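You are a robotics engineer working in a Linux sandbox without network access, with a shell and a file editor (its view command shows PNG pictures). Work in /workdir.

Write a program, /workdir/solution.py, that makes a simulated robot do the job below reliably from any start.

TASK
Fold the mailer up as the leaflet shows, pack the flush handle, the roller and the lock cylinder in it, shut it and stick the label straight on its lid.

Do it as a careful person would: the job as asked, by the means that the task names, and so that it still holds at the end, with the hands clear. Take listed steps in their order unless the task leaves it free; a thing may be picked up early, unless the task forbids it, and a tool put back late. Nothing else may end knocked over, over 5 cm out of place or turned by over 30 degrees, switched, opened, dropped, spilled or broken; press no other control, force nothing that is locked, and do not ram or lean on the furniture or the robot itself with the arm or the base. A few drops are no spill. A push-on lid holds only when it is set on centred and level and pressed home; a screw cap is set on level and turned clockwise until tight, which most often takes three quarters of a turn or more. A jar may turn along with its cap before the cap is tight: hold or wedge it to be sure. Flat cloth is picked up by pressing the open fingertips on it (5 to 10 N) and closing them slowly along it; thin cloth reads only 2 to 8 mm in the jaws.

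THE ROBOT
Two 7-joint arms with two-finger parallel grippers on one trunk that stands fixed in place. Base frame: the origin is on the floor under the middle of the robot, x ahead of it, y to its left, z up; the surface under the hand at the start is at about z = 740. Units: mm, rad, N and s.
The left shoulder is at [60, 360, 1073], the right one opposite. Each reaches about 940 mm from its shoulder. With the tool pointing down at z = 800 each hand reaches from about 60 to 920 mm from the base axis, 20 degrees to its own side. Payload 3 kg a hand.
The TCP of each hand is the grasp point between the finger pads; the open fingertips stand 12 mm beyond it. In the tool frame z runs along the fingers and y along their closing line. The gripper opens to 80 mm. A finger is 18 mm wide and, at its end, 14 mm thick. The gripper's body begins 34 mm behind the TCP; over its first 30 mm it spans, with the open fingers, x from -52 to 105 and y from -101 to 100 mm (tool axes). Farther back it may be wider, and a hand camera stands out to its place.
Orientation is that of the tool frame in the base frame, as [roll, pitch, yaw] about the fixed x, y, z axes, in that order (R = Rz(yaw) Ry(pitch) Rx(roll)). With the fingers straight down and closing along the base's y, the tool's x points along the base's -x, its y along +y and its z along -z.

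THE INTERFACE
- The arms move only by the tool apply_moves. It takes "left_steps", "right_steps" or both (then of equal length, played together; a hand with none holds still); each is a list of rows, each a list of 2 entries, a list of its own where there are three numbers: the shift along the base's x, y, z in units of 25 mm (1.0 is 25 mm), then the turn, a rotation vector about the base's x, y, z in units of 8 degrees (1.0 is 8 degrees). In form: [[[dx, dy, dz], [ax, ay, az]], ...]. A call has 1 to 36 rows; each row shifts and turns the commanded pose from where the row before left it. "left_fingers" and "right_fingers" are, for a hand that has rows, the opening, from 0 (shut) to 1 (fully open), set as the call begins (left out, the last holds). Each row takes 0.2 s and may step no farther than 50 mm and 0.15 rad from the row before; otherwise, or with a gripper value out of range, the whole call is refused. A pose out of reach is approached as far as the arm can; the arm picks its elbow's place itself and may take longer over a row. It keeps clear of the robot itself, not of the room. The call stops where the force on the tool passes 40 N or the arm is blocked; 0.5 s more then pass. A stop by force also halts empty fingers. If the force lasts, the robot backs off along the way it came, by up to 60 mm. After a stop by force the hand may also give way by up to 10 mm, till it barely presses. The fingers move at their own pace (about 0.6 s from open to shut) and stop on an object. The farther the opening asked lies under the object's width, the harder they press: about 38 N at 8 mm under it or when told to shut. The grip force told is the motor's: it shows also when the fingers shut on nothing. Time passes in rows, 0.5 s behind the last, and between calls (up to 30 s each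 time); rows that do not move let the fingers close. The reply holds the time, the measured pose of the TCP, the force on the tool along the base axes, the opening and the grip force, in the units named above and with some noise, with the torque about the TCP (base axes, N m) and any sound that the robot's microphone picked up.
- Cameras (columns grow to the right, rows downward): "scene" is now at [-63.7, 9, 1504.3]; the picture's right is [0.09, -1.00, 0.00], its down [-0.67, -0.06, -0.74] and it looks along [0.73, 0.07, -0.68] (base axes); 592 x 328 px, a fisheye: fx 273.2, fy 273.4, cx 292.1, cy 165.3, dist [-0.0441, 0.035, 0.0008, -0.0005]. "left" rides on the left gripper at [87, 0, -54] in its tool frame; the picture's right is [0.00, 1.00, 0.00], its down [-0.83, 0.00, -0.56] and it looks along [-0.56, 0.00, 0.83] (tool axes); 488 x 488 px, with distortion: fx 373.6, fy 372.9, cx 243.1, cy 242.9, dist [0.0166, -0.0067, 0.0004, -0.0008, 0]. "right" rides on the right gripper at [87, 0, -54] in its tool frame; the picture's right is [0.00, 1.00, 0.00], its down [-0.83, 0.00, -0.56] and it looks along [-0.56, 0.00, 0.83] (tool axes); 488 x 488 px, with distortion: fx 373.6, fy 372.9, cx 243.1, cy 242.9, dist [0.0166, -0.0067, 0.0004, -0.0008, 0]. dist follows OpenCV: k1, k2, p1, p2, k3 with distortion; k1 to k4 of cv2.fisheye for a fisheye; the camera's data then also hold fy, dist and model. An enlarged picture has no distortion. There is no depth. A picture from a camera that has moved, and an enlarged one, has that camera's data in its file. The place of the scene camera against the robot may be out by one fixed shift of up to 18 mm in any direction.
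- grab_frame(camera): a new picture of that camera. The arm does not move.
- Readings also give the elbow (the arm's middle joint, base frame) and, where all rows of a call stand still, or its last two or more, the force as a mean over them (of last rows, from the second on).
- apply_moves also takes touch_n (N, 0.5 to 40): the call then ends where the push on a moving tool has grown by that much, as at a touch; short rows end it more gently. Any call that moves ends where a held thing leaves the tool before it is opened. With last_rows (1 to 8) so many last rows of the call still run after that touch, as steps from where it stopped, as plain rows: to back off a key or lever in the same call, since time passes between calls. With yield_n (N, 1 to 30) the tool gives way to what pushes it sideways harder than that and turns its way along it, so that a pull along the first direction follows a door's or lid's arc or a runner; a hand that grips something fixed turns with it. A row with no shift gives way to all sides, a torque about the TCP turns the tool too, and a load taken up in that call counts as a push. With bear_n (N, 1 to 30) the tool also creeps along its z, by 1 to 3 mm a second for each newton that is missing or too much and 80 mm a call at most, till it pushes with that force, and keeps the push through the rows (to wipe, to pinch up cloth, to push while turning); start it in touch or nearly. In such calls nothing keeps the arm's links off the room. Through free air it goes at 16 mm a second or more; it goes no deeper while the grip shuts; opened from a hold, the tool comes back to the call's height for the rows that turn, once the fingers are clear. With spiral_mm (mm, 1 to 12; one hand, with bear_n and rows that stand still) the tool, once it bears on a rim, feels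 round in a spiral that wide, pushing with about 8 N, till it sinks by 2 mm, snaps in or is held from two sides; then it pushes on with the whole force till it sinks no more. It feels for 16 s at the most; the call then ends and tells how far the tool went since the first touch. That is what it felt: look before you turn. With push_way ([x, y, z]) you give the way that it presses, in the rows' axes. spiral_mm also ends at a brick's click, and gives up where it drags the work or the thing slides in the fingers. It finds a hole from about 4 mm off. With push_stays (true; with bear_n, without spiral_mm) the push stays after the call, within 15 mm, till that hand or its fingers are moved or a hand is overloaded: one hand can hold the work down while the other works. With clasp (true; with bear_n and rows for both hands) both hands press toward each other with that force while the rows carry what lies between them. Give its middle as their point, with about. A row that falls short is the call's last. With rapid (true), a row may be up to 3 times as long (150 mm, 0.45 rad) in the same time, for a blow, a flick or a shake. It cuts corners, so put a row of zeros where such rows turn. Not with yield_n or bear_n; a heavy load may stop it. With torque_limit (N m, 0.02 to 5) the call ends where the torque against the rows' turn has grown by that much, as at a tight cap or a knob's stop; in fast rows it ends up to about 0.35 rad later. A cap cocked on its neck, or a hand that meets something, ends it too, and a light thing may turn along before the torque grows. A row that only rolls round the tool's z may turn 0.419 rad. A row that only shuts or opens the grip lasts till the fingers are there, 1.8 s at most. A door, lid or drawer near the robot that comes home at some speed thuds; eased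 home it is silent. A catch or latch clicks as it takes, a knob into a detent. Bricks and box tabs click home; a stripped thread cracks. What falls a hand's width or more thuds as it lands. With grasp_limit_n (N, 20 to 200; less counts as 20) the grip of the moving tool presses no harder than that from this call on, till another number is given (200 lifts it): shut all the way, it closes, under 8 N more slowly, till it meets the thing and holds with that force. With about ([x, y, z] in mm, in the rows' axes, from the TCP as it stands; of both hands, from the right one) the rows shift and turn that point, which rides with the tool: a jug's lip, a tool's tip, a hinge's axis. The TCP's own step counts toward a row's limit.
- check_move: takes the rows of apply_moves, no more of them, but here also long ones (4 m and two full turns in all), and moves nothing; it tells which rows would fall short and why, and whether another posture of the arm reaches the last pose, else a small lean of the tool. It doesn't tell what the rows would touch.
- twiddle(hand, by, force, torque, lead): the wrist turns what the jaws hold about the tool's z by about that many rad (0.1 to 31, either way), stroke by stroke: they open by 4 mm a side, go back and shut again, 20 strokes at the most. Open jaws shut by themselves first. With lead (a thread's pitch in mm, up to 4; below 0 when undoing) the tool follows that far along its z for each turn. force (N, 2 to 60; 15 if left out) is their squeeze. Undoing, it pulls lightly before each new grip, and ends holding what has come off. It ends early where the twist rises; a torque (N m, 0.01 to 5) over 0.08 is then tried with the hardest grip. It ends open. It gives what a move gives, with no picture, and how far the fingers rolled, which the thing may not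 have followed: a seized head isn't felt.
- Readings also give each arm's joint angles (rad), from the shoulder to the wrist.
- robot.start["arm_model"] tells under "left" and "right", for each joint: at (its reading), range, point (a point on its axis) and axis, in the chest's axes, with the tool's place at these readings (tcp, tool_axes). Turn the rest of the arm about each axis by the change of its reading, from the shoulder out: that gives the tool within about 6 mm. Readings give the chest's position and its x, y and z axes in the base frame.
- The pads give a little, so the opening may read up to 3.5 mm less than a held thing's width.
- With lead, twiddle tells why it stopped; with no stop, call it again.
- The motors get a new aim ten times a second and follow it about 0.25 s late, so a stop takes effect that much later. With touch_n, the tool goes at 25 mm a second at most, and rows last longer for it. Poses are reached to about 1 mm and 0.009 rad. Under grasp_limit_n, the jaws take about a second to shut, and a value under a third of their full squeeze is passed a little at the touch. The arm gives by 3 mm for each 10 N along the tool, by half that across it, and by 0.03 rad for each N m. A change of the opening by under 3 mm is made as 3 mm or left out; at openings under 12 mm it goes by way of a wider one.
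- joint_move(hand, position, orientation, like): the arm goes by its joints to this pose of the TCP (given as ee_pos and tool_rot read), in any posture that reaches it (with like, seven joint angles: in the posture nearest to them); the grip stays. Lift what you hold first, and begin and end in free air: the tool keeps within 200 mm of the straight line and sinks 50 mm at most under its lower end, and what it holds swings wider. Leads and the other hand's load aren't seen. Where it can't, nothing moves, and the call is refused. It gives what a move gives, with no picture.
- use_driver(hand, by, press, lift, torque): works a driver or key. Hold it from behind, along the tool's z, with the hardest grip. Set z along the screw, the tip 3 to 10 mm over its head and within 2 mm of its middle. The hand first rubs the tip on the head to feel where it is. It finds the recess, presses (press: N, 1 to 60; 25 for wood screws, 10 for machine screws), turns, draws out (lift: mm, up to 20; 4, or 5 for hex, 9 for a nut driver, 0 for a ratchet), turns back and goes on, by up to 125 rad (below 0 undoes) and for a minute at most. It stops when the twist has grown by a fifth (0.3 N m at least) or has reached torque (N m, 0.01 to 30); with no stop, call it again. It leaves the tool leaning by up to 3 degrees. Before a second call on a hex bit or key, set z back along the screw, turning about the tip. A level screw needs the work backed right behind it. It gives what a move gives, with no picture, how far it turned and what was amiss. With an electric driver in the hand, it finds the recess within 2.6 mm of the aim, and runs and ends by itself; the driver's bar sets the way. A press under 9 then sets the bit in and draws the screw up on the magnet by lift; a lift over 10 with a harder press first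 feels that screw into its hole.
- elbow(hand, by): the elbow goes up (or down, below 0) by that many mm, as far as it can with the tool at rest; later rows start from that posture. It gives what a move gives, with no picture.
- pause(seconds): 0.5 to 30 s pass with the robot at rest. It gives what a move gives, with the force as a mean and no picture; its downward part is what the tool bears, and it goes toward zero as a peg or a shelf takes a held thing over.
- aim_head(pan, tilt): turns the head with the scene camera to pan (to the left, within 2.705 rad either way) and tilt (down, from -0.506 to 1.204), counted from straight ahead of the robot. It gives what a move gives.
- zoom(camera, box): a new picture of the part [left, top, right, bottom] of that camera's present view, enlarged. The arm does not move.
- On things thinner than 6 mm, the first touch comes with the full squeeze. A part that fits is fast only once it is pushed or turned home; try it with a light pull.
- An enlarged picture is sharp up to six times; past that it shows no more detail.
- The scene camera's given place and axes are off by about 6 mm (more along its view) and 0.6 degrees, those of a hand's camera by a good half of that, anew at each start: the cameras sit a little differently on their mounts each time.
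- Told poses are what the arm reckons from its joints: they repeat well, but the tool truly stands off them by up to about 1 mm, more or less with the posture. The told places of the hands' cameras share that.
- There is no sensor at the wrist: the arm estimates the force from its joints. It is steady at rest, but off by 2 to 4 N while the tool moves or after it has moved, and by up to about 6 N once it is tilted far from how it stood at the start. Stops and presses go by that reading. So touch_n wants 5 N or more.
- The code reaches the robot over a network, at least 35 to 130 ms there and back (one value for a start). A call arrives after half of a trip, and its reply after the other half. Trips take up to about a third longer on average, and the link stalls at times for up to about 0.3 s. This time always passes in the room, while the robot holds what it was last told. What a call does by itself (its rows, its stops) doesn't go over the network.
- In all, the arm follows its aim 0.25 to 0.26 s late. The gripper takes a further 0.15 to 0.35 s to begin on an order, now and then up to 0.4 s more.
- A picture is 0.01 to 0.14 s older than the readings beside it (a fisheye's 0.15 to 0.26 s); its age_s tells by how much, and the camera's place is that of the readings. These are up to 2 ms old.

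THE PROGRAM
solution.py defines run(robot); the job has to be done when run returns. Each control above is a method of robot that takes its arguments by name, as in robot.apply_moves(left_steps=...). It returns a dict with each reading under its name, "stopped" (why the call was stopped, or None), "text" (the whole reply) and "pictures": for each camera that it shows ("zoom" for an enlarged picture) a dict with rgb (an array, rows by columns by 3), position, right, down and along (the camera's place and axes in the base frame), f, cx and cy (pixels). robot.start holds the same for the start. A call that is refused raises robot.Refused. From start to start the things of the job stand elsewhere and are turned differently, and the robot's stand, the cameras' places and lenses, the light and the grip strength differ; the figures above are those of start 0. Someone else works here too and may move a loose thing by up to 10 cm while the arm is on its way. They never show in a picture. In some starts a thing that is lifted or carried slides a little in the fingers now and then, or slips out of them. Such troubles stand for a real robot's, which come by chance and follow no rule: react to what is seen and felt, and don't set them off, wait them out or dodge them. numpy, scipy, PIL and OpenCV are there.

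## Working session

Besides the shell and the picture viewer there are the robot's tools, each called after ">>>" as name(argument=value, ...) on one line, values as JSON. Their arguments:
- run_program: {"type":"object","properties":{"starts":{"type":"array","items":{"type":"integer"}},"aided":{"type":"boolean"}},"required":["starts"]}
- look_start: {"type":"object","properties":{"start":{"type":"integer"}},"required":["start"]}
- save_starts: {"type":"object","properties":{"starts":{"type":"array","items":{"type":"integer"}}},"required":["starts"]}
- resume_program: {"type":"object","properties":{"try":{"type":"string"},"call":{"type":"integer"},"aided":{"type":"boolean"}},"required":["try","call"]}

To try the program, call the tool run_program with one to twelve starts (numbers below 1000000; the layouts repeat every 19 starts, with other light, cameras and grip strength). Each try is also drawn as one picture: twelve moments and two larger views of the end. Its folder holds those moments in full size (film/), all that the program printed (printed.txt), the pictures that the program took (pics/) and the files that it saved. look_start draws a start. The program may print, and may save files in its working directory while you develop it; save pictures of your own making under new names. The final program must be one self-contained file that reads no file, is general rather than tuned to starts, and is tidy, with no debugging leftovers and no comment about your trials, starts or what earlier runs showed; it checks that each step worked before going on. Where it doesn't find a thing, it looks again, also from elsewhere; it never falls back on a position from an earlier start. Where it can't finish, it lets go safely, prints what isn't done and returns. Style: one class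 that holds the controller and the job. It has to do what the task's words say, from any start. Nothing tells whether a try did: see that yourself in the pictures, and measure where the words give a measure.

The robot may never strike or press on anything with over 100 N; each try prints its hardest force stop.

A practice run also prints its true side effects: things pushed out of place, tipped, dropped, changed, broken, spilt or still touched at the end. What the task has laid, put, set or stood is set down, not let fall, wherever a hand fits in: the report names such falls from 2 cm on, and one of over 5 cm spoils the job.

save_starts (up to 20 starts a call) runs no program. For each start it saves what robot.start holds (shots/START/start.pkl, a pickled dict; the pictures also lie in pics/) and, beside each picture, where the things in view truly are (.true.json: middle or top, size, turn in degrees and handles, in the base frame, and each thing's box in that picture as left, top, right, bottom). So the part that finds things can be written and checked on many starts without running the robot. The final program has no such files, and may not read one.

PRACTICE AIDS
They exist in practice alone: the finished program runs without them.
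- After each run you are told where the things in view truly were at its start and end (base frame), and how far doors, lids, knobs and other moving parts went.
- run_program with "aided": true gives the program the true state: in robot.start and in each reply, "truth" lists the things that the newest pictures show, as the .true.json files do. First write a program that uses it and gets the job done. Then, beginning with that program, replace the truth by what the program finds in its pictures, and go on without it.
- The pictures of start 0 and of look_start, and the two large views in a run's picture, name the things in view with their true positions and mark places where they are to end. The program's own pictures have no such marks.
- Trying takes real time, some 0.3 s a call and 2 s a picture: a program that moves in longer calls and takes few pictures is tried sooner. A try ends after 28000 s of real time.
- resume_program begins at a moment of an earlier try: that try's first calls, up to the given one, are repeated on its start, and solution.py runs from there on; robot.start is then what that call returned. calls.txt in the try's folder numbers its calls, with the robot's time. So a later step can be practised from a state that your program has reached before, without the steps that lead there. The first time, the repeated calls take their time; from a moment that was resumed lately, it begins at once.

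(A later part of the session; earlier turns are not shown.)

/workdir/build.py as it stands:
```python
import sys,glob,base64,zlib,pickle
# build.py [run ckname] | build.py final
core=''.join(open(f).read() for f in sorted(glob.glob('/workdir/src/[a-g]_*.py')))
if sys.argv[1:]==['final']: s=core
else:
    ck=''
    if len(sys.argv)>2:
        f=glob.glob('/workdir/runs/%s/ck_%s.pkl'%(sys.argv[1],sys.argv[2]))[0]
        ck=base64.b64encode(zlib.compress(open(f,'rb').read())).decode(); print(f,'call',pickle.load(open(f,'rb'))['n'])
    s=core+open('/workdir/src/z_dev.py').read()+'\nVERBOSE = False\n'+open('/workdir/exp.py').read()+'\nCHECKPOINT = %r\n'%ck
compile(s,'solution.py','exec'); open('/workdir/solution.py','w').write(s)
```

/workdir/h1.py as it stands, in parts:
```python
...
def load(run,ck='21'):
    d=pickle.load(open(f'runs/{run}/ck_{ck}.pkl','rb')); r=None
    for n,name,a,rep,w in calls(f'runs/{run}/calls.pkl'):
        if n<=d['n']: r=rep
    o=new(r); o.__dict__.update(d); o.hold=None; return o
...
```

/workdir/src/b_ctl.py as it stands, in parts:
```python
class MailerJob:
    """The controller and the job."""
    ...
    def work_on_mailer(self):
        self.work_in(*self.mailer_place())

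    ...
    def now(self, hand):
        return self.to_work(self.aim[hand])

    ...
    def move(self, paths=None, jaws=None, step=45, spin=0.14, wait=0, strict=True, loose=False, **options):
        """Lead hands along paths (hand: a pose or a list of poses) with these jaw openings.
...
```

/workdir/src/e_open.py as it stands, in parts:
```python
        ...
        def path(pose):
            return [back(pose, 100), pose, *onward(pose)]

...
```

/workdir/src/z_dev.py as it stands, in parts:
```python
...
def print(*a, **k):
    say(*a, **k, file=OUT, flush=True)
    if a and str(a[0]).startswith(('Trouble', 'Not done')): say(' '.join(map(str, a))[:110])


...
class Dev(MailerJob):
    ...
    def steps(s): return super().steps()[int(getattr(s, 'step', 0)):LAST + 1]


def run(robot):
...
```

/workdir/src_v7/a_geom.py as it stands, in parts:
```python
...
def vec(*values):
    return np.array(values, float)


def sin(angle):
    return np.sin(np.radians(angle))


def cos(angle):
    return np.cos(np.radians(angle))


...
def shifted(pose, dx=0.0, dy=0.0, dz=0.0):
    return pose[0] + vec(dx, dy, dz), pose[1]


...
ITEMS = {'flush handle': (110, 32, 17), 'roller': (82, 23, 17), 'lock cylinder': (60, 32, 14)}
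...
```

```bash
cd /workdir && cat src/z_dev.py; time sh ms.sh 0 4
```

```text
import pickle, base64, zlib, time, traceback
np.set_printoptions(precision=1, suppress=True, linewidth=200)


LOG = open('calls.pkl', 'wb'); SEEN = open('seen.pkl', 'wb'); OUT = open('log.txt', 'w'); say = print
def print(*a, **k):
    say(*a, **k, file=OUT, flush=True)
    if a and str(a[0]).startswith(('Trouble', 'Not done')): say(' '.join(map(str, a))[:110])


class Counter:
    def __init__(s, robot, n): s._r = robot; s.n = n; s.truth = {}; s.start = robot.start; s.Refused = robot.Refused; s.upd(robot.start)
    def upd(s, r):
        s.fresh = {t['name']: t for t in r.get('truth') or []}; s.truth.update(s.fresh)
    def __getattr__(s, name):
        def call(**k):
            s.n += 1
            try: r = getattr(s._r, name)(**k)
            except s.Refused as e: print('  [%d] REFUSED' % s.n, name, str(e)[:160]); raise
            if name in ('zoom', 'grab_frame'): s.upd(r)
            elif name != 'check_move': pickle.dump((s.n, name, k, {a: b for a, b in r.items() if a not in ('pictures', 'truth', 'arm_model')}, where()), LOG); LOG.flush()
            if name == 'check_move': s.check = ' '.join('%s: %s' % (h, str(r.get(h + ' hand would fall short'))[:110]) for h in HANDS if r.get(h + ' hand would fall short'))
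            return r
        return call


def where(frames=None):
    names = [f for f in (frames or traceback.extract_stack()) if f.name not in ('move', 'run', 'call', 'take', 'where', 'script', 'attempt', '<module>', '<lambda>', 'st', 'act') and f.filename == where.__code__.co_filename]
    return ' < '.join('%s:%d' % (f.name, f.lineno) for f in names[::-1][:4])
def true_name(n): return 'mailer ' + {'front': 'front wall', 'back': 'back wall', 'tuck': 'tuck flap'}.get(n, n.replace('wing', 'lid wing').replace('outer', 'outer wall').replace('inner', 'inner wall').replace('top', 'wall top'))
def short(n): return n.replace('left ', 'L').replace('right ', 'R').replace('front ear', 'fe').replace('back ear', 'be')


class Dev(MailerJob):
    KEEP = ('state', 'aim', 'table_tint', 'table_light', 'items', 'overview', 'label', 'edge', 'stage', 'room', 'head_room', 'off_way', 'origin', 'heading', 'work', 'shown', 'backdrop', 'locked', 'fetched', 'taken', 'hold')
    shown = {}

    def force(s, h): return s.heading.inv().apply(s.reading[h + '_force'])

    def st(s, tag, end='\n'):
        print('  [%d] %s' % (s.robot.n, tag), ' | '.join('%s p%s e%s F%s o%.1f q%s' % (h[0], s.to_work(s.measured(h))[0].round(), s.heading.inv().apply(s.measured(h)[0] - s.aim[h][0]), s.force(h).round(), s.opening(h), s.joints(h)) for h in HANDS if not s.parked(h)), end=end)

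    def take(s, r):
        super().take(r)
        if r['stopped']: s.st('STOP ' + r['stopped'][:90] + ' @ ' + where() + '\n       ')
        for l in r['text'].splitlines():
            if 'short' in l or 'reach' in l: print('  [%d] !' % s.robot.n, l[:200], where())
        if 'heard' in r['text']: print('  [%d]' % s.robot.n, [l for l in r['text'].splitlines() if 'heard' in l][0][:60], where())

    def move(s, paths=None, *a, **k):
        ok = super().move(paths, *a, **k)
        lag = max(np.linalg.norm(s.measured(h)[0] - s.aim[h][0]) for h in HANDS)
        if lag > 14 or VERBOSE: s.st('lag ' + where())
        for h in HANDS:
            if paths and h in paths:
                e = s.follow(h, s.joints(h), [s.measured(h)])[1]
                if e < 0.45: print('  [%d] ease %s %.2f' % (s.robot.n, h, e), s.joints(h), where())
        return ok

    def park_in(s, h, posture):
        super().park_in(h, posture)
        print('  [%d] posture %s %d off %.2f' % (s.robot.n, h, [p is posture for p in POSTURES].index(True), np.abs(s.joints(h) - s.parked_joints(h, posture)).max()))

    def suit(s, h, path):
        r = super().suit(h, path); e = s.ease(h, path)
        if e < 0.7 or not r: print('  [%d] suit %s %.2f' % (s.robot.n, h, e), r, s.to_base(path[0])[0].round(), where())
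        return r

    def can_reach(s, p):
        ok = super().can_reach(p)
        if not ok: print('  [%d] unreachable' % s.robot.n, s.robot.check)
        return ok

    def true_state(s, T=None):
        T = T or s.robot.fresh; out = {n: T[true_name(n)]['now'] for n in CREASES if true_name(n) in T}
        if 'mailer' in T: out.update(x=T['mailer']['centre'][0], y=T['mailer']['centre'][1], yaw=T['mailer']['yaw'], tilt=T['mailer']['tilt'])
        return out

    def picture(s, camera, around=None):
        s.view = super().picture(camera, around); s.view['n'] = s.robot.n
        pickle.dump(dict(view={k: v for k, v in s.view.items() if k not in ('rgb', 'chroma', 'hidden')}, state=dict(s.state), truth=s.robot.fresh, where=where(), items=dict(s.items), locked=set(s.locked), label=s.label,
                         reading={k: v for k, v in s.reading.items() if k not in ('pictures', 'truth', 'arm_model')}, tint=s.table_tint, light=s.table_light), SEEN); SEEN.flush()
        return s.view

    def ang(s, tag='', cams=('scene',)):
        t = {}
        for c in cams: s.robot.grab_frame(camera=c); t.update(s.true_state())
        loc = s.to_work((vec(t['x'], t['y'], TABLE), NEUTRAL))[0][:2] if 'x' in t else ''
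        print('  [%d] %s true:' % (s.robot.n, tag), loc, t.get('yaw'), t.get('tilt'), ' '.join('%s=%d' % (short(n), round(t[n])) for n in CREASES if n in t and abs(t[n] - s.shown.get(n, 0)) > 1.5))
        s.shown = {**s.shown, **t}

    def measure(s, views, changed=()):
        s.share = super().measure(views, changed); return s.share

    def look(s, changed=(), more=()):
        before = dict(s.state); T = dict(s.robot.fresh) if more else {}
        try: super().look(changed, more)
        finally:
            t = s.true_state({**T, **s.robot.fresh})
            if not t:
                print('  [%d] look %.2f' % (s.robot.n, s.share), s.mailer_place(), ' '.join('%s=%d' % (short(n), round(s.state[n])) for n in CREASES if abs(s.state[n] - s.shown.get(n, 0)) > 2.5)); s.shown = dict(s.state)
            else:
                d = [wrap(s.state[k] - t[k]) for k in ('x', 'y', 'yaw')] if 'x' in t else []
                print('  [%d] look %.2f moved%s err%s' % (s.robot.n, s.share, vec(*[wrap(t.get(k, s.state[k]) - before[k]) for k in ('x', 'y', 'yaw')]), np.array(d)), 'tilt%d' % t['tilt'] if t.get('tilt') else '',
                      ' '.join('%s=%d(%+d)' % (short(n), round(t[n]), round(s.state[n] - t[n])) for n in CREASES if n in t and (n in changed or abs(t[n] - s.shown.get(n, 0)) > 3.5 or abs(s.state[n] - t[n]) > 6)))
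                s.shown = {**s.shown, **t}

    def unmoved(s):
        r = super().unmoved()
        if not r: print('  [%d] NOT unmoved' % s.robot.n, s.mailer_place(), [s.true_state().get(k) for k in ('x', 'y', 'yaw')], where())
        return r

    def locate(s, name):
        r = super().locate(name); t = s.robot.truth.get(name)
        if t and (VERBOSE or r > 4 or np.linalg.norm(s.items[name][:2] - t['centre'][:2]) > 7):
            print('  [%d] locate' % s.robot.n, name, s.items[name], 'changed %.0f' % r, 'err', s.items[name][:2] - t['centre'][:2], '%.0f' % wrap(s.items[name][2] - t['yaw'], 180))
        return r

    def in_tray(s, name):
        r = super().in_tray(name); t = s.robot.fresh.get(name)
        print('  [%d] in_tray' % s.robot.n, name, r, t and (s.to_work((vec(*t['centre']), ACROSS))[0], t['tilt'], round(wrap(t['yaw'] - s.state['yaw'], 180))))
        return r

    def find_label(s, view, height, allowed=1):
        r = super().find_label(view, height, allowed); t = s.robot.fresh.get('label')
        print('  [%d] label' % s.robot.n, height, r, t and (s.to_work((vec(*t['centre']), ACROSS))[0] if height < 70 else t['centre'], t['yaw'], t['tilt'], 'rel %.0f' % wrap(t['yaw'] - s.true_state().get('yaw', 0))), 'mine %.1f' % wrap(r[2] - s.state['yaw']) if r is not None else '')
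        return r

    def lay_label(s): print('  hold', s.hold); super().lay_label()

    def cages(s, way):
        r = super().cages(way); print('  cages', len(way), r[:2]); return r

    def plan_places(s):
        way, work = super().plan_places(); print('  edge', s.edge, 'start', way[0], 'stage', way[-1], 'work', work, len(way)); return way, work

    def spare_place(s, name, lean):
        s.spot = super().spare_place(name, lean); print('  [%d] aside' % s.robot.n, name, s.items[name], s.spot, lean); return s.spot

    def save(s, name):
        d = {k: getattr(s, k) for k in s.KEEP if hasattr(s, k)}
        if d.get('overview'): d['overview'] = {**{k: v for k, v in d['overview'].items() if k not in ('chroma', 'card', 'hidden', 'dark')}, 'rgb': np.zeros(d['overview']['rgb'].shape, np.uint8)}
        d.update(n=s.robot.n, arms=s.arms, chest=s.chest, step=name)
        pickle.dump(d, open('ck_%s.pkl' % name, 'wb'))

    def attempt(s, name, action, goals):
        i = [n for n, _, _ in MailerJob.steps(s)].index(name)
        s.save('%02d' % i); print('%02d %s @%d t=%.0f cpu=%.0f' % (i, name, s.robot.n, s.reading['time'], time.process_time()))
        def act():
            try: action()
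            except Exception as e:
                print('  [%d] raised at' % s.robot.n, where(traceback.extract_tb(e.__traceback__)), '' if isinstance(e, Trouble) else traceback.format_exc()); raise
        return super().attempt(name, act, goals)

    def steps(s): return super().steps()[int(getattr(s, 'step', 0)):LAST + 1]


def run(robot):
    d = pickle.loads(zlib.decompress(base64.b64decode(CHECKPOINT))) if CHECKPOINT else {'n': 0}
    c = Counter(robot, d.pop('n'))
    if 'arms' in d: c.start = {**c.start, 'arm_model': d['arms']}
    job = Dev(c); job.__dict__.update(d)
    script(job)
    job.save('%02d' % (LAST + 1)); print('end @%d t=%.0f' % (job.robot.n, job.reading['time']))


def trace(j, cams=('scene',)):
    mv = j.move
    def move(*a, **k):
        ok = mv(*a, **k); j.st('m', ''); j.ang('', cams); return ok
    j.move = move


LAST = 99
def script(j): j.run()
== 0   edge 224.0 start [ 425.7  -70.9 -112. ] stage [398.  40. -90.] work [398. -20. -90.] 14   hold (45, -1) end @549 t=1033
  cages 14 [(13, {'left': ((-1, -1), 180), 'right': ((1, 1), 270)}), (9, {'left'
  [95] suit left 0.43 True [398. 301. 764.] suit < raise_flap
  [133] suit left 0.21 True [458. 214. 810.] suit < rock_forward
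  [135] suit right 0.20 True [ 458. -137.  810.] suit < rock_forward
  [208] suit left 0.34 True [337. 131. 819.] suit < pinch
  [229] suit left 0.37 True [332. 123. 830.] suit < pinch
  [251] suit right 0.28 True [ 332. -165.  830.] suit < pinch
== 4   edge 220.0 start [ 329.9 -131.1  -94. ] stage [354. -60. -90.] work [394.   0. -90.] 5   hold (45, -1) end @562 t=1047
  cages 5 [(4, {'left': ((-1, -1), 180), 'right': ((1, 1), 90)}), (3, {'left': (
  [91] suit right 0.29 True [ 354. -322.  765.] suit < raise_flap
  [130] suit left 0.35 True [414. 114. 810.] suit < rock_forward
  [132] suit right 0.14 True [ 414. -237.  810.] suit < rock_forward
  [203] suit left 0.15 True [335. 149. 819.] suit < pinch
  [223] suit left 0.31 True [327. 141. 830.] suit < pinch
  [245] suit right 0.31 True [ 327. -147.  830.] suit < pinch
real	0m42.972s
user	1m22.610s
sys	0m0.506s
```

```bash
cd /workdir && cat > exp.py <<'EOF'
FAULTS = {(396, -66): 'A1 B03', (402, -124): 'C0 B09', (393, -132): 'A2 B13 B21', (307, -61): 'C1 B05 B19', (434, 32): 'C2 B11 B20', (536, -101): 'A0 B04 B16 B22'}
def script(j):
    m = next((t for t in j.robot.truth.values() if t['name'] == 'mailer'), None)
    plan = []
    if m:
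        for k, v in FAULTS.items():
            if np.linalg.norm(vec(*k) - m['centre'][:2]) < 4: plan = v.split()
    say('faults', plan)
    rng = np.random.default_rng(5)
    attempt, carry = j.attempt, j.carry
    names = [n for n, _, _ in MailerJob.steps(j)]
    drop = []
    def my_attempt(name, action, goals):
        i = names.index(name); a = rng.uniform(0, 360); d = rng.uniform(50, 95) * vec(cos(a), sin(a))
        if 'B%02d' % i in plan:
            j.state['x'] += d[0] * 0.6; j.state['y'] += d[1]; j.state['yaw'] += rng.uniform(-15, 15); j.work_on_mailer(); print('  FAULT mailer belief', d)
        if 16 <= i <= 18:
            item = list(ITEMS)[i - 16]
            if 'A%d' % (i - 16) in plan: j.items[item] = j.items[item] + vec(*d, rng.uniform(-30, 30)); print('  FAULT item belief', d)
            if 'C%d' % (i - 16) in plan: drop.append(1)
        return attempt(name, action, goals)
    def my_carry(path, step=25):
        if drop and len(path) == 3:
            drop.pop(); print('  FAULT drop')
            carry(path[:2], step)
            j.move(jaws={'left': 80}, wait=3, loose=True); j.move({'left': shifted(j.now('left'), dz=15)}, {'left': 0}, wait=3, loose=True)
            return carry(path[2:], step)
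        return carry(path, step)
    j.attempt, j.carry = my_attempt, my_carry
    j.run()
EOF
python3 - <<'EOF'
import json,glob
for n in (3003,3008,3010,3013,3015,3017):
    f=glob.glob('/workdir/shots/%d/**/*scene*.true.json'%n,recursive=True)
    t=json.load(open(f[0])); t=t if isinstance(t,list) else t.get('things',t)
    print(n,n%19,[x['centre'] for x in t if x['name']=='mailer'])
EOF
python3 build.py
```

```text
3003 1 [[396.0, -66.0, 741.0]]
3008 6 [[402.0, -124.0, 741.0]]
3010 8 [[393.0, -132.0, 741.0]]
3013 11 [[307.0, -61.0, 741.0]]
3015 13 [[434.0, 32.0, 741.0]]
3017 15 [[536.0, -101.0, 741.0]]
```

>>> run_program(starts=[3800,3803,3804,3807,3810,3816,3801,3806,3808,3811,3813,3815], aided=true)

```text
start 3800: the program ran to its end; ended at 1629 s after 816 calls; force stops 3, the hardest at 40 N; side effects: none; picture: runs/110_start3800/film.png
truly, at the start (base frame, mm): mailer middle [426.0, -71.0, 741.0], turned -112.0 degrees; flush handle middle [552.0, 188.0, 748.0], turned 176.0 degrees; mailer inside top [429.0, -72.0, 743.0], turned -112.0 degrees; roller middle [304.0, 232.0, 748.0], turned -121.0 degrees; lock cylinder middle [402.0, 248.0, 747.0], turned -85.0 degrees; label middle [359.0, -407.0, 815.0], turned -96.0 degrees; mailer right lid wing middle [541.0, -244.0, 741.0], turned to 0.0 degrees (shut 90.0, open 0.0); mailer right back ear middle [457.0, -223.0, 741.0], turned to 0.0 degrees (shut 90.0, open 0.0); mailer lid middle [584.0, -134.0, 741.0], turned to -0.0 degrees (shut 90.0, open 0.0); mailer tuck flap middle [659.0, -163.0, 741.0], turned to -0.0 degrees (shut 90.0, open 0.0); label feeder middle [397.0, -411.0, 777.0], turned -96.0 degrees; mailer back wall middle [506.0, -103.0, 741.0], turned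 to -0.0 degrees (shut 90.0, open 0.0); mailer left inner wall middle [500.0, 118.0, 741.0], turned to 0.0 degrees (shut 90.0, open 0.0); mailer right outer wall middle [375.0, -199.0, 741.0], turned to 0.0 degrees (shut 90.0, open 0.0); mailer right wall top middle [363.0, -230.0, 741.0], turned to 0.0 degrees (shut 90.0, open 0.0); mailer right inner wall middle [351.0, -260.0, 741.0], turned to 0.0 degrees (shut 90.0, open 0.0)
truly, at the end (base frame, mm): mailer middle [418.0, -27.0, 741.0], turned -95.0 degrees; label middle [416.0, -418.0, 815.0], turned -99.0 degrees; label feeder middle [430.0, -416.0, 777.0], turned -96.0 degrees; folded blue work t-shirt middle [458.0, 580.0, 769.0], turned -89.0 degrees; folded blue work t-shirt middle [453.0, 582.0, 749.0], turned -91.0 degrees; louvre slat middle [461.0, -645.0, 764.0], turned -90.0 degrees; louvre slat middle [431.0, -645.0, 764.0], turned -90.0 degrees; louvre slat middle [401.0, -645.0, 764.0], turned -90.0 degrees; white keeper strip middle [521.0, -640.0, 746.0], turned -1.0 degrees; white keeper strip middle [573.0, -640.0, 746.0], turned 1.0 degrees; mailer right wall top middle [410.0, -132.0, 801.0], turned to 84.6 degrees (shut 90.0, open 0.0); louvre slat middle [281.0, -645.0, 764.0], turned -90.0 degrees; mailer right outer wall middle [409.0, -135.0, 771.0], turned to 89.6 degrees (shut 90.0, open 0.0); mailer right inner wall middle [410.0, -128.0, 772.0], turned to 94.7 degrees (shut 90.0, open 0.0); mailer left wall top middle [427.0, 78.0, 801.0], turned to 86.3 degrees (shut 90.0, open 0.0); mailer right lid wing middle [411.0, -124.0, 776.0], turned to 89.7 degrees (shut 90.0, open 0.0)
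truly, parts that move: mailer right lid wing turns from 90 (shut) to 0 (open) degrees: 0 at the start, 0 to 151 on the way, 89.7 at the end; mailer right back ear turns from 90 (shut) to 0 (open) degrees: 0 at the start, 0 to 146.5 on the way, 89.5 at the end; mailer lid turns from 90 (shut) to 0 (open) degrees: -0 at the start, -89 to 91.5 on the way, 91.2 at the end; mailer tuck flap turns from 90 (shut) to 0 (open) degrees: -0 at the start, -1 to 114 on the way, 88.4 at the end; mailer back wall turns from 90 (shut) to 0 (open) degrees: -0 at the start, -0 to 91.3 on the way, 91.2 at the end; mailer left inner wall turns from 90 (shut) to 0 (open) degrees: 0 at the start, 0 to 154.3 on the way, 92.9 at the end; mailer right outer wall turns from 90 (shut) to 0 (open) degrees: 0 at the start, -7.6 to 90.5 on the way, 89.6 at the end; mailer right wall top turns from 90 (shut) to 0 (open) degrees: 0 at the start, 0 to 87.3 on the way, 84.6 at the end
faults []
Trouble in making room: the roller could not be taken
Trouble in making room: the roller could not be taken
Trouble in packing the roller: the roller could not be taken
Trouble in packing the roller: the roller could not be taken
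Trouble in packing the roller: the roller could not be taken
Trouble in sticking the label on: stopped in row 4 (right hand): the force on the tool passed its limit at 40 
Trouble in sticking the label on: the label is not in the fingers
Trouble in sticking the label on: stopped in row 5 (right hand): the held thing left the tool; the commanded p
Trouble in sticking the label on: the label is not on the lid
Trouble in sticking the label on: the label is not in the fingers
Trouble in sticking the label on: the label is not on the lid
Trouble in sticking the label on: stopped in row 6 (right hand): the held thing left the tool; the commanded p
Trouble in sticking the label on: the label is not on the lid
Not done: sticking the label on, pressing the label down

start 3803: the program ran to its end; ended at 1228 s after 638 calls; force stops 3, the hardest at 40 N; side effects: none; picture: runs/110_start3803/film.png
truly, at the start (base frame, mm): mailer middle [476.0, -72.0, 741.0], turned 133.0 degrees; flush handle middle [442.0, 304.0, 748.0], turned -145.0 degrees; mailer inside top [473.0, -75.0, 743.0], turned 133.0 degrees; roller middle [336.0, 264.0, 748.0], turned 96.0 degrees; lock cylinder middle [551.0, 307.0, 747.0], turned -66.0 degrees; label middle [354.0, -407.0, 815.0], turned -86.0 degrees; mailer left outer wall middle [570.0, -174.0, 741.0], turned to -0.0 degrees (shut 90.0, open 0.0); mailer left front ear middle [626.0, -110.0, 741.0], turned to -0.0 degrees (shut 90.0, open 0.0); mailer left wall top middle [592.0, -198.0, 741.0], turned to 0.0 degrees (shut 90.0, open 0.0); mailer left inner wall middle [614.0, -221.0, 741.0], turned to 0.0 degrees (shut 90.0, open 0.0); mailer left back ear middle [502.0, -225.0, 741.0], turned to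 0.0 degrees (shut 90.0, open 0.0); mailer front wall middle [539.0, -14.0, 741.0], turned to 0.0 degrees (shut 90.0, open 0.0); mailer back wall middle [413.0, -131.0, 741.0], turned to -0.0 degrees (shut 90.0, open 0.0); folded blue work t-shirt middle [508.0, 580.0, 769.0], turned -89.0 degrees; mailer left lid wing middle [431.0, -276.0, 741.0], turned to 0.0 degrees (shut 90.0, open 0.0); mailer right front ear middle [450.0, 81.0, 741.0], turned to -0.0 degrees (shut 90.0, open 0.0)
truly, at the end (base frame, mm): mailer middle [456.0, -19.0, 741.0], turned -98.0 degrees; label middle [452.0, -39.0, 800.0], turned -98.0 degrees; label feeder middle [392.0, -421.0, 777.0], turned -93.0 degrees; folded blue work t-shirt middle [508.0, 580.0, 769.0], turned -89.0 degrees; folded blue work t-shirt middle [503.0, 582.0, 749.0], turned -91.0 degrees; louvre slat middle [481.0, -645.0, 764.0], turned -90.0 degrees; louvre slat middle [451.0, -645.0, 764.0], turned -90.0 degrees; louvre slat middle [511.0, -645.0, 764.0], turned -90.0 degrees; louvre slat middle [421.0, -645.0, 764.0], turned -90.0 degrees; louvre slat middle [391.0, -645.0, 764.0], turned -90.0 degrees; white keeper strip middle [571.0, -640.0, 746.0], turned -1.0 degrees; louvre slat middle [361.0, -645.0, 764.0], turned -90.0 degrees; louvre slat middle [331.0, -645.0, 764.0], turned -90.0 degrees; white keeper strip middle [623.0, -640.0, 746.0], turned 1.0 degrees; mailer right wall top middle [441.0, -123.0, 801.0], turned to 85.0 degrees (shut 90.0, open 0.0); mailer left wall top middle [470.0, 85.0, 801.0], turned to 89.0 degrees (shut 90.0, open 0.0)
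truly, parts that move: mailer left outer wall turns from 90 (shut) to 0 (open) degrees: -0 at the start, -1.7 to 90.5 on the way, 89.5 at the end; mailer left front ear turns from 90 (shut) to 0 (open) degrees: -0 at the start, -96.4 to 138 on the way, 89.5 at the end; mailer left wall top turns from 90 (shut) to 0 (open) degrees: 0 at the start, 0 to 91 on the way, 89 at the end; mailer left inner wall turns from 90 (shut) to 0 (open) degrees: 0 at the start, 0 to 154.3 on the way, 90.2 at the end; mailer left back ear turns from 90 (shut) to 0 (open) degrees: 0 at the start, 0 to 145.4 on the way, 89.5 at the end; mailer front wall turns from 90 (shut) to 0 (open) degrees: 0 at the start, 0 to 140.7 on the way, 89.5 at the end; mailer back wall turns from 90 (shut) to 0 (open) degrees: -0 at the start, -0.2 to 91.3 on the way, 90.9 at the end; mailer left lid wing turns from 90 (shut) to 0 (open) degrees: 0 at the start, -7.3 to 152.3 on the way, 90.6 at the end
faults []
Trouble in making room: stopped in row 23 (left hand): the force on the tool passed its limit at 40 N (the rea
Trouble in making room: stopped in row 7 (left hand): the force on the tool passed its limit at 40 N (the read
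Trouble in making room: stopped in row 5 (right hand): the force on the tool passed its limit at 40 N (the rea

start 3804: the program ran to its end; ended at 1175 s after 583 calls; force stops 0; side effects: none; picture: runs/110_start3804/film.png
truly, at the start (base frame, mm): mailer middle [330.0, -131.0, 741.0], turned -94.0 degrees; flush handle middle [569.0, 74.0, 748.0], turned -69.0 degrees; mailer inside top [334.0, -132.0, 743.0], turned -94.0 degrees; roller middle [312.0, 189.0, 748.0], turned 89.0 degrees; lock cylinder middle [478.0, 169.0, 747.0], turned -104.0 degrees; label middle [499.0, -428.0, 815.0], turned -59.0 degrees; label feeder middle [532.0, -409.0, 777.0], turned -59.0 degrees; mailer right lid wing middle [492.0, -262.0, 741.0], turned to 0.0 degrees (shut 90.0, open 0.0); mailer right back ear middle [405.0, -267.0, 741.0], turned to 0.0 degrees (shut 90.0, open 0.0); mailer left inner wall middle [345.0, 71.0, 741.0], turned to 0.0 degrees (shut 90.0, open 0.0); mailer left wall top middle [342.0, 39.0, 741.0], turned to 0.0 degrees (shut 90.0, open 0.0); mailer left back ear middle [424.0, -8.0, 741.0], turned to 0.0 degrees (shut 90.0, open 0.0); mailer left outer wall middle [340.0, 6.0, 741.0], turned to 0.0 degrees (shut 90.0, open 0.0); mailer right inner wall middle [315.0, -334.0, 741.0], turned to 0.0 degrees (shut 90.0, open 0.0); mailer right wall top middle [318.0, -302.0, 741.0], turned to 0.0 degrees (shut 90.0, open 0.0); mailer right outer wall middle [320.0, -269.0, 741.0], turned to 0.0 degrees (shut 90.0, open 0.0)
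truly, at the end (base frame, mm): mailer middle [506.0, -76.0, 741.0], turned -142.0 degrees; label middle [488.0, -88.0, 800.0], turned -142.0 degrees; label feeder middle [531.0, -409.0, 777.0], turned -59.0 degrees; folded blue work t-shirt middle [458.0, 480.0, 769.0], turned -89.0 degrees; folded blue work t-shirt middle [453.0, 482.0, 749.0], turned -91.0 degrees; louvre slat middle [461.0, -745.0, 764.0], turned -90.0 degrees; louvre slat middle [431.0, -745.0, 764.0], turned -90.0 degrees; louvre slat middle [401.0, -745.0, 764.0], turned -90.0 degrees; white keeper strip middle [521.0, -740.0, 746.0], turned -1.0 degrees; louvre slat middle [371.0, -745.0, 764.0], turned -90.0 degrees; white keeper strip middle [573.0, -740.0, 746.0], turned 1.0 degrees; louvre slat middle [341.0, -745.0, 764.0], turned -90.0 degrees; louvre slat middle [311.0, -745.0, 764.0], turned -90.0 degrees; mailer right wall top middle [424.0, -141.0, 801.0], turned to 84.7 degrees (shut 90.0, open 0.0); mailer right outer wall middle [421.0, -143.0, 771.0], turned to 89.5 degrees (shut 90.0, open 0.0); louvre slat middle [281.0, -745.0, 764.0], turned -90.0 degrees
truly, parts that move: mailer right lid wing turns from 90 (shut) to 0 (open) degrees: 0 at the start, 0 to 149.8 on the way, 89 at the end; mailer right back ear turns from 90 (shut) to 0 (open) degrees: 0 at the start, 0 to 147.6 on the way, 89.5 at the end; mailer left inner wall turns from 90 (shut) to 0 (open) degrees: 0 at the start, 0 to 154.3 on the way, 91.8 at the end; mailer left wall top turns from 90 (shut) to 0 (open) degrees: 0 at the start, 0 to 89.3 on the way, 87.4 at the end; mailer left back ear turns from 90 (shut) to 0 (open) degrees: 0 at the start, 0 to 144.1 on the way, 89.5 at the end; mailer left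 outer wall turns from 90 (shut) to 0 (open) degrees: 0 at the start, -1.7 to 90.5 on the way, 89.5 at the end; mailer right inner wall turns from 90 (shut) to 0 (open) degrees: 0 at the start, 0 to 154.3 on the way, 94.5 at the end; mailer right wall top turns from 90 (shut) to 0 (open) degrees: 0 at the start, 0 to 87 on the way, 84.7 at the end
faults []
Trouble in packing the roller: the mailer has been moved

start 3807: the program ran to its end; ended at 1122 s after 564 calls; force stops 0; side effects: none; picture: runs/110_start3807/film.png
truly, at the start (base frame, mm): mailer middle [569.0, 110.0, 741.0], turned 162.0 degrees; flush handle middle [752.0, 292.0, 748.0], turned -169.0 degrees; mailer inside top [568.0, 106.0, 743.0], turned 162.0 degrees; roller middle [483.0, 333.0, 748.0], turned -113.0 degrees; lock cylinder middle [568.0, 284.0, 747.0], turned -60.0 degrees; label middle [602.0, -318.0, 815.0], turned -97.0 degrees; mailer lid middle [516.0, -52.0, 741.0], turned to -0.0 degrees (shut 90.0, open 0.0); mailer tuck flap middle [490.0, -129.0, 741.0], turned to -0.0 degrees (shut 90.0, open 0.0); mailer right lid wing middle [403.0, -16.0, 741.0], turned to 0.0 degrees (shut 90.0, open 0.0); mailer right front ear middle [472.0, 231.0, 741.0], turned to -0.0 degrees (shut 90.0, open 0.0); mailer back wall middle [542.0, 28.0, 741.0], turned to -0.0 degrees (shut 90.0, open 0.0); mailer left lid wing middle [628.0, -90.0, 741.0], turned to 0.0 degrees (shut 90.0, open 0.0); mailer right back ear middle [419.0, 70.0, 741.0], turned to 0.0 degrees (shut 90.0, open 0.0); mailer left back ear middle [666.0, -12.0, 741.0], turned to 0.0 degrees (shut 90.0, open 0.0); mailer front wall middle [596.0, 191.0, 741.0], turned to 0.0 degrees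 (shut 90.0, open 0.0); mailer right wall top middle [407.0, 163.0, 741.0], turned to -0.0 degrees (shut 90.0, open 0.0)
truly, at the end (base frame, mm): mailer middle [461.0, 60.0, 741.0], turned -92.0 degrees; label middle [461.0, 40.0, 800.0], turned -92.0 degrees; label feeder middle [640.0, -322.0, 777.0], turned -97.0 degrees; louvre slat middle [491.0, -595.0, 764.0], turned -90.0 degrees; louvre slat middle [461.0, -595.0, 764.0], turned -90.0 degrees; folded blue work t-shirt middle [608.0, 630.0, 769.0], turned -89.0 degrees; louvre slat middle [521.0, -595.0, 764.0], turned -90.0 degrees; louvre slat middle [431.0, -595.0, 764.0], turned -90.0 degrees; louvre slat middle [551.0, -595.0, 764.0], turned -90.0 degrees; louvre slat middle [581.0, -595.0, 764.0], turned -90.0 degrees; folded blue work t-shirt middle [603.0, 632.0, 749.0], turned -91.0 degrees; louvre slat middle [611.0, -595.0, 764.0], turned -90.0 degrees; mailer left wall top middle [465.0, 165.0, 801.0], turned to 87.4 degrees (shut 90.0, open 0.0); white keeper strip middle [671.0, -590.0, 746.0], turned -1.0 degrees; mailer left outer wall middle [465.0, 168.0, 771.0], turned to 89.5 degrees (shut 90.0, open 0.0); mailer left front ear middle [433.0, 166.0, 770.0], turned to 89.5 degrees (shut 90.0, open 0.0)
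truly, parts that move: mailer lid turns from 90 (shut) to 0 (open) degrees: -0 at the start, -89.3 to 91.5 on the way, 91.5 at the end; mailer tuck flap turns from 90 (shut) to 0 (open) degrees: -0 at the start, -2 to 114 on the way, 88.1 at the end; mailer right lid wing turns from 90 (shut) to 0 (open) degrees: 0 at the start, 0 to 147.3 on the way, 89 at the end; mailer right front ear turns from 90 (shut) to 0 (open) degrees: -0 at the start, -96.5 to 137.6 on the way, 89.5 at the end; mailer back wall turns from 90 (shut) to 0 (open) degrees: -0 at the start, -0 to 91.3 on the way, 90.9 at the end; mailer left lid wing turns from 90 (shut) to 0 (open) degrees: 0 at the start, -6.3 to 150.9 on the way, 89.4 at the end; mailer right back ear turns from 90 (shut) to 0 (open) degrees: 0 at the start, -0.2 to 145.5 on the way, 89.5 at the end; mailer left back ear turns from 90 (shut) to 0 (open) degrees: 0 at the start, 0 to 144.8 on the way, 89.5 at the end
faults []
Trouble in creasing the front wall: a hand fell short of its way

start 3810: the program ran to its end; ended at 1084 s after 527 calls; force stops 0; side effects: none; picture: runs/110_start3810/film.png
truly, at the start (base frame, mm): mailer middle [531.0, -124.0, 741.0], turned -86.0 degrees; flush handle middle [750.0, 133.0, 748.0], turned 94.0 degrees; mailer inside top [535.0, -124.0, 743.0], turned -86.0 degrees; roller middle [375.0, 151.0, 748.0], turned 123.0 degrees; lock cylinder middle [467.0, 181.0, 747.0], turned -46.0 degrees; label middle [656.0, -441.0, 815.0], turned -95.0 degrees; mailer right inner wall middle [545.0, -327.0, 741.0], turned to 0.0 degrees (shut 90.0, open 0.0); mailer right wall top middle [543.0, -295.0, 741.0], turned to 0.0 degrees (shut 90.0, open 0.0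); mailer right outer wall middle [541.0, -262.0, 741.0], turned to -0.0 degrees (shut 90.0, open 0.0); mailer right back ear middle [625.0, -248.0, 741.0], turned to 0.0 degrees (shut 90.0, open 0.0); label feeder middle [694.0, -445.0, 777.0], turned -95.0 degrees; mailer right front ear middle [456.0, -259.0, 741.0], turned to -0.0 degrees (shut 90.0, open 0.0); mailer right lid wing middle [710.0, -231.0, 741.0], turned to 0.0 degrees (shut 90.0, open 0.0); mailer back wall middle [617.0, -118.0, 741.0], turned to -0.0 degrees (shut 90.0, open 0.0); mailer left inner wall middle [518.0, 79.0, 741.0], turned to 0.0 degrees (shut 90.0, open 0.0); mailer front wall middle [446.0, -130.0, 741.0], turned to 0.0 degrees (shut 90.0, open 0.0)
truly, at the end (base frame, mm): mailer middle [450.0, -26.0, 741.0], turned -95.0 degrees; label middle [449.0, -46.0, 800.0], turned -95.0 degrees; folded blue work t-shirt middle [558.0, 480.0, 769.0], turned -89.0 degrees; folded blue work t-shirt middle [553.0, 482.0, 749.0], turned -91.0 degrees; label feeder middle [694.0, -445.0, 777.0], turned -95.0 degrees; mailer right wall top middle [442.0, -130.0, 801.0], turned to 84.9 degrees (shut 90.0, open 0.0); mailer right outer wall middle [442.0, -134.0, 771.0], turned to 89.5 degrees (shut 90.0, open 0.0); mailer right inner wall middle [442.0, -127.0, 772.0], turned to 94.3 degrees (shut 90.0, open 0.0); mailer right lid wing middle [443.0, -122.0, 776.0], turned to 91.0 degrees (shut 90.0, open 0.0); mailer left wall top middle [458.0, 79.0, 801.0], turned to 88.4 degrees (shut 90.0, open 0.0); mailer right front ear middle [410.0, -128.0, 770.0], turned to 89.5 degrees (shut 90.0, open 0.0); mailer left outer wall middle [459.0, 83.0, 771.0], turned to 89.5 degrees (shut 90.0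, open 0.0); mailer left front ear middle [427.0, 82.0, 770.0], turned to 89.5 degrees (shut 90.0, open 0.0); louvre slat middle [471.0, -745.0, 764.0], turned -90.0 degrees; mailer left inner wall middle [458.0, 76.0, 772.0], turned to 90.9 degrees (shut 90.0, open 0.0); louvre slat middle [501.0, -745.0, 764.0], turned -90.0 degrees
truly, parts that move: mailer right inner wall turns from 90 (shut) to 0 (open) degrees: 0 at the start, 0 to 154.3 on the way, 94.3 at the end; mailer right wall top turns from 90 (shut) to 0 (open) degrees: 0 at the start, 0 to 87.2 on the way, 84.9 at the end; mailer right outer wall turns from 90 (shut) to 0 (open) degrees: -0 at the start, -7.9 to 90.5 on the way, 89.5 at the end; mailer right back ear turns from 90 (shut) to 0 (open) degrees: 0 at the start, 0 to 147.7 on the way, 89.5 at the end; mailer right front ear turns from 90 (shut) to 0 (open) degrees: -0 at the start, -10.2 to 138 on the way, 89.5 at the end; mailer right lid wing turns from 90 (shut) to 0 (open) degrees: 0 at the start, 0 to 153 on the way, 91 at the end; mailer back wall turns from 90 (shut) to 0 (open) degrees: -0 at the start, -0.1 to 91.3 on the way, 90.9 at the end; mailer left inner wall turns from 90 (shut) to 0 (open) degrees: 0 at the start, 0 to 154.3 on the way, 90.9 at the end
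faults []

start 3816: the program ran to its end; ended at 157 s after 135 calls; force stops 0; side effects: none; picture: runs/110_start3816/film.png
truly, at the start (base frame, mm): mailer middle [335.0, -154.0, 741.0], turned -103.0 degrees; flush handle middle [488.0, 114.0, 748.0], turned -75.0 degrees; mailer inside top [338.0, -155.0, 743.0], turned -103.0 degrees; roller middle [294.0, 173.0, 748.0], turned -49.0 degrees; lock cylinder middle [455.0, 220.0, 747.0], turned -44.0 degrees; label middle [405.0, -501.0, 815.0], turned -73.0 degrees; mailer right lid wing middle [474.0, -310.0, 741.0], turned to 0.0 degrees (shut 90.0, open 0.0); mailer right back ear middle [387.0, -300.0, 741.0], turned to 0.0 degrees (shut 90.0, open 0.0); mailer left inner wall middle [382.0, 43.0, 741.0], turned to 0.0 degrees (shut 90.0, open 0.0); mailer lid middle [500.0, -194.0, 741.0], turned to -0.0 degrees (shut 90.0, open 0.0); mailer left wall top middle [374.0, 12.0, 741.0], turned to 0.0 degrees (shut 90.0, open 0.0); label feeder middle [441.0, -490.0, 777.0], turned -73.0 degrees; mailer back wall middle [418.0, -174.0, 741.0], turned to -0.0 degrees (shut 90.0, open 0.0); mailer left outer wall middle [367.0, -20.0, 741.0], turned to 0.0 degrees (shut 90.0, open 0.0); mailer tuck flap middle [579.0, -213.0, 741.0], turned to -0.0 degrees (shut 90.0, open 0.0); mailer left back ear middle [447.0, -48.0, 741.0], turned to 0.0 degrees (shut 90.0, open 0.0)
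truly, at the end (base frame, mm): mailer middle [335.0, -154.0, 741.0], turned -103.0 degrees; flush handle middle [664.0, 161.0, 748.0], turned -60.0 degrees; mailer inside top [338.0, -155.0, 743.0], turned -103.0 degrees; roller middle [272.0, 201.0, 748.0], turned 37.0 degrees; lock cylinder middle [727.0, 204.0, 747.0], turned 118.0 degrees; label middle [405.0, -501.0, 815.0], turned -73.0 degrees; label feeder middle [441.0, -490.0, 777.0], turned -73.0 degrees; folded blue work t-shirt middle [458.0, 480.0, 769.0], turned -89.0 degrees; folded blue work t-shirt middle [453.0, 482.0, 749.0], turned -91.0 degrees; louvre slat middle [461.0, -745.0, 764.0], turned -90.0 degrees; louvre slat middle [431.0, -745.0, 764.0], turned -90.0 degrees; louvre slat middle [401.0, -745.0, 764.0], turned -90.0 degrees; white keeper strip middle [521.0, -740.0, 746.0], turned -1.0 degrees; louvre slat middle [371.0, -745.0, 764.0], turned -90.0 degrees; white keeper strip middle [573.0, -740.0, 746.0], turned 1.0 degrees; louvre slat middle [341.0, -745.0, 764.0], turned -90.0 degrees
truly, parts that move: mailer right lid wing turns from 90 (shut) to 0 (open) degrees: 0 at the start, 0 to 0 on the way, 0 at the end; mailer right back ear turns from 90 (shut) to 0 (open) degrees: 0 at the start, 0 to 0 on the way, 0 at the end; mailer left inner wall turns from 90 (shut) to 0 (open) degrees: 0 at the start, 0 to 0 on the way, 0 at the end; mailer lid turns from 90 (shut) to 0 (open) degrees: -0 at the start, -0 to -0 on the way, -0 at the end; mailer left wall top turns from 90 (shut) to 0 (open) degrees: 0 at the start, 0 to 0 on the way, 0 at the end; mailer back wall turns from 90 (shut) to 0 (open) degrees: -0 at the start, -0 to -0 on the way, -0 at the end; mailer left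 outer wall turns from 90 (shut) to 0 (open) degrees: 0 at the start, 0 to 0 on the way, 0 at the end; mailer tuck flap turns from 90 (shut) to 0 (open) degrees: -0 at the start, -0 to -0 on the way, -0 at the end
faults []
Trouble in making room: the hands cannot get round the blank
Trouble in making room: the hands cannot get round the blank
Trouble in making room: the hands cannot get round the blank
Trouble in making room: the hands cannot get round the blank
Trouble in making room: the hands cannot get round the blank
Trouble in making room: the hands cannot get round the blank
Trouble in making room: the hands cannot get round the blank
Trouble in making room: the hands cannot get round the blank
Not done: making room, creasing the right inner wall, creasing the left inner wall, creasing the front wall, f

start 3801: the program ran to its end; ended at 1320 s after 650 calls; force stops 1, the hardest at 40 N; side effects: none; picture: runs/110_start3801/film.png
truly, at the start (base frame, mm): mailer middle [396.0, -66.0, 741.0], turned -52.0 degrees; flush handle middle [277.0, 243.0, 748.0], turned 56.0 degrees; mailer inside top [399.0, -64.0, 743.0], turned -52.0 degrees; roller middle [629.0, 297.0, 748.0], turned -54.0 degrees; lock cylinder middle [359.0, 152.0, 747.0], turned -101.0 degrees; label middle [480.0, -371.0, 815.0], turned -82.0 degrees; label feeder middle [518.0, -366.0, 777.0], turned -82.0 degrees; mailer right inner wall middle [520.0, -227.0, 741.0], turned to 0.0 degrees (shut 90.0, open 0.0); mailer right wall top middle [501.0, -201.0, 741.0], turned to 0.0 degrees (shut 90.0, open 0.0); mailer right outer wall middle [480.0, -175.0, 741.0], turned to -0.0 degrees (shut 90.0, open 0.0); mailer right back ear middle [542.0,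 -117.0, 741.0], turned to 0.0 degrees (shut 90.0, open 0.0); mailer left lid wing middle [459.0, 132.0, 741.0], turned to 0.0 degrees (shut 90.0, open 0.0); mailer right front ear middle [409.0, -221.0, 741.0], turned to -0.0 degrees (shut 90.0, open 0.0); mailer right lid wing middle [604.0, -55.0, 741.0], turned to 0.0 degrees (shut 90.0, open 0.0); mailer tuck flap middle [595.0, 87.0, 741.0], turned to -0.0 degrees (shut 90.0, open 0.0); mailer lid middle [531.0, 38.0, 741.0], turned to -0.0 degrees (shut 90.0, open 0.0)
truly, at the end (base frame, mm): mailer middle [407.0, 27.0, 741.0], turned -95.0 degrees; label middle [406.0, 7.0, 800.0], turned -96.0 degrees; label feeder middle [518.0, -366.0, 777.0], turned -82.0 degrees; folded blue work t-shirt middle [458.0, 580.0, 769.0], turned -89.0 degrees; folded blue work t-shirt middle [453.0, 582.0, 749.0], turned -91.0 degrees; louvre slat middle [461.0, -645.0, 764.0], turned -90.0 degrees; louvre slat middle [431.0, -645.0, 764.0], turned -90.0 degrees; louvre slat middle [401.0, -645.0, 764.0], turned -90.0 degrees; white keeper strip middle [521.0, -640.0, 746.0], turned -1.0 degrees; louvre slat middle [371.0, -645.0, 764.0], turned -90.0 degrees; white keeper strip middle [573.0, -640.0, 746.0], turned 1.0 degrees; mailer left wall top middle [416.0, 132.0, 801.0], turned to 88.1 degrees (shut 90.0, open 0.0); louvre slat middle [341.0, -645.0, 764.0], turned -90.0 degrees; mailer left outer wall middle [417.0, 136.0, 771.0], turned to 89.5 degrees (shut 90.0, open 0.0); louvre slat middle [311.0, -645.0, 764.0], turned -90.0 degrees; mailer left inner wall middle [416.0, 128.0, 772.0], turned to 91.2 degrees (shut 90.0, open 0.0)
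truly, parts that move: mailer right inner wall turns from 90 (shut) to 0 (open) degrees: 0 at the start, 0 to 154.3 on the way, 93.8 at the end; mailer right wall top turns from 90 (shut) to 0 (open) degrees: 0 at the start, 0 to 87.8 on the way, 85.5 at the end; mailer right outer wall turns from 90 (shut) to 0 (open) degrees: -0 at the start, -1.8 to 90.5 on the way, 89.5 at the end; mailer right back ear turns from 90 (shut) to 0 (open) degrees: 0 at the start, 0 to 146.9 on the way, 89.5 at the end; mailer left lid wing turns from 90 (shut) to 0 (open) degrees: 0 at the start, -7.7 to 150.7 on the way, 89.5 at the end; mailer right front ear turns from 90 (shut) to 0 (open) degrees: -0 at the start, -96.7 to 137.5 on the way, 89.5 at the end; mailer right lid wing turns from 90 (shut) to 0 (open) degrees: 0 at the start, 0 to 150.1 on the way, 89 at the end; mailer tuck flap turns from 90 (shut) to 0 (open) degrees: -0 at the start, -0.1 to 114.5 on the way, 88 at the end
faults ['A1', 'B03']
Trouble in making room: a hand fell short of its way
Trouble in making room: a hand fell short of its way
Trouble in making room: the roller is not in sight
Trouble in creasing the right inner wall: stopped in row 5 (left hand): the force on the tool passed its limit
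Trouble in creasing the left inner wall: the mailer has been moved

start 3806: the program ran to its end; ended at 1236 s after 593 calls; force stops 2, the hardest at 40 N; side effects: none; picture: runs/110_start3806/film.png
truly, at the start (base frame, mm): mailer middle [402.0, -124.0, 741.0], turned -78.0 degrees; flush handle middle [367.0, 139.0, 748.0], turned -1.0 degrees; mailer inside top [406.0, -124.0, 743.0], turned -78.0 degrees; roller middle [604.0, 124.0, 748.0], turned 54.0 degrees; lock cylinder middle [515.0, 182.0, 747.0], turned -84.0 degrees; label middle [478.0, -473.0, 815.0], turned -118.0 degrees; label feeder middle [512.0, -491.0, 777.0], turned -118.0 degrees; mailer right inner wall middle [444.0, -323.0, 741.0], turned to 0.0 degrees (shut 90.0, open 0.0); mailer right wall top middle [437.0, -292.0, 741.0], turned to 0.0 degrees (shut 90.0, open 0.0); mailer right back ear middle [511.0, -234.0, 741.0], turned to 0.0 degrees (shut 90.0, open 0.0); mailer right outer wall middle [430.0, -260.0, 741.0], turned to 0.0 degrees (shut 90.0, open 0.0); mailer right lid wing middle [594.0, -205.0, 741.0], turned to 0.0 degrees (shut 90.0, open 0.0); mailer right front ear middle [346.0, -269.0, 741.0], turned to -0.0 degrees (shut 90.0, open 0.0); mailer back wall middle [486.0, -107.0, 741.0], turned to -0.0 degrees (shut 90.0, open 0.0); mailer lid middle [568.0, -89.0, 741.0], turned to -0.0 degrees (shut 90.0, open 0.0); mailer front wall middle [318.0, -142.0, 741.0], turned to 0.0 degrees (shut 90.0, open 0.0)
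truly, at the end (base frame, mm): mailer middle [395.0, -45.0, 741.0], turned -92.0 degrees; label middle [394.0, -64.0, 800.0], turned -92.0 degrees; label feeder middle [511.0, -491.0, 777.0], turned -118.0 degrees; folded blue work t-shirt middle [508.0, 480.0, 769.0], turned -89.0 degrees; folded blue work t-shirt middle [503.0, 482.0, 749.0], turned -91.0 degrees; mailer right wall top middle [392.0, -150.0, 801.0], turned to 85.3 degrees (shut 90.0, open 0.0); louvre slat middle [481.0, -745.0, 764.0], turned -90.0 degrees; louvre slat middle [451.0, -745.0, 764.0], turned -90.0 degrees; louvre slat middle [511.0, -745.0, 764.0], turned -90.0 degrees; louvre slat middle [421.0, -745.0, 764.0], turned -90.0 degrees; mailer right outer wall middle [392.0, -154.0, 771.0], turned to 89.5 degrees (shut 90.0, open 0.0); mailer right inner wall middle [392.0, -146.0, 772.0], turned to 94.0 degrees (shut 90.0, open 0.0); mailer right lid wing middle [393.0, -142.0, 776.0], turned to 89.0 degrees (shut 90.0, open 0.0); louvre slat middle [391.0, -745.0, 764.0], turned -90.0 degrees; white keeper strip middle [571.0, -740.0, 746.0], turned -1.0 degrees; mailer right front ear middle [360.0, -149.0, 770.0], turned to 89.5 degrees (shut 90.0, open 0.0)
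truly, parts that move: mailer right inner wall turns from 90 (shut) to 0 (open) degrees: 0 at the start, 0 to 154.3 on the way, 94 at the end; mailer right wall top turns from 90 (shut) to 0 (open) degrees: 0 at the start, 0 to 87.6 on the way, 85.3 at the end; mailer right back ear turns from 90 (shut) to 0 (open) degrees: 0 at the start, 0 to 146.8 on the way, 89.5 at the end; mailer right outer wall turns from 90 (shut) to 0 (open) degrees: 0 at the start, -8.5 to 90.5 on the way, 89.5 at the end; mailer right lid wing turns from 90 (shut) to 0 (open) degrees: 0 at the start, 0 to 147.2 on the way, 89 at the end; mailer right front ear turns from 90 (shut) to 0 (open) degrees: -0 at the start, -12 to 137.3 on the way, 89.5 at the end; mailer back wall turns from 90 (shut) to 0 (open) degrees: -0 at the start, -0 to 91.3 on the way, 90.9 at the end; mailer lid turns from 90 (shut) to 0 (open) degrees: -0 at the start, -89.4 to 91.5 on the way, 91.5 at the end
faults ['C0', 'B09']
Trouble in folding the left front ear: the mailer has been moved
Trouble in packing the flush handle: the item slipped out of the fingers

start 3808: the program ran to its end; ended at 1186 s after 588 calls; force stops 0; side effects: none; picture: runs/110_start3808/film.png
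truly, at the start (base frame, mm): mailer middle [393.0, -132.0, 741.0], turned -101.0 degrees; flush handle middle [630.0, 127.0, 748.0], turned -119.0 degrees; mailer inside top [397.0, -133.0, 743.0], turned -101.0 degrees; roller middle [360.0, 135.0, 748.0], turned 61.0 degrees; lock cylinder middle [544.0, 58.0, 747.0], turned -77.0 degrees; label middle [608.0, -498.0, 815.0], turned -80.0 degrees; mailer left lid wing middle [585.0, -50.0, 741.0], turned to 0.0 degrees (shut 90.0, open 0.0); mailer left back ear middle [502.0, -22.0, 741.0], turned to 0.0 degrees (shut 90.0, open 0.0); mailer left inner wall middle [434.0, 67.0, 741.0], turned to 0.0 degrees (shut 90.0, open 0.0); mailer left wall top middle [427.0, 35.0, 741.0], turned to 0.0 degrees (shut 90.0, open 0.0); mailer left outer wall middle [421.0, 3.0, 741.0], turned to 0.0 degrees (shut 90.0, open 0.0); label feeder middle [646.0, -492.0, 777.0], turned -80.0 degrees; mailer right lid wing middle [538.0, -282.0, 741.0], turned to 0.0 degrees (shut 90.0, open 0.0); mailer lid middle [560.0, -166.0, 741.0], turned to -0.0 degrees (shut 90.0, open 0.0); mailer tuck flap middle [640.0, -182.0, 741.0], turned to -0.0 degrees (shut 90.0, open 0.0); mailer left front ear middle [336.0, 12.0, 741.0], turned to -0.0 degrees (shut 90.0, open 0.0)
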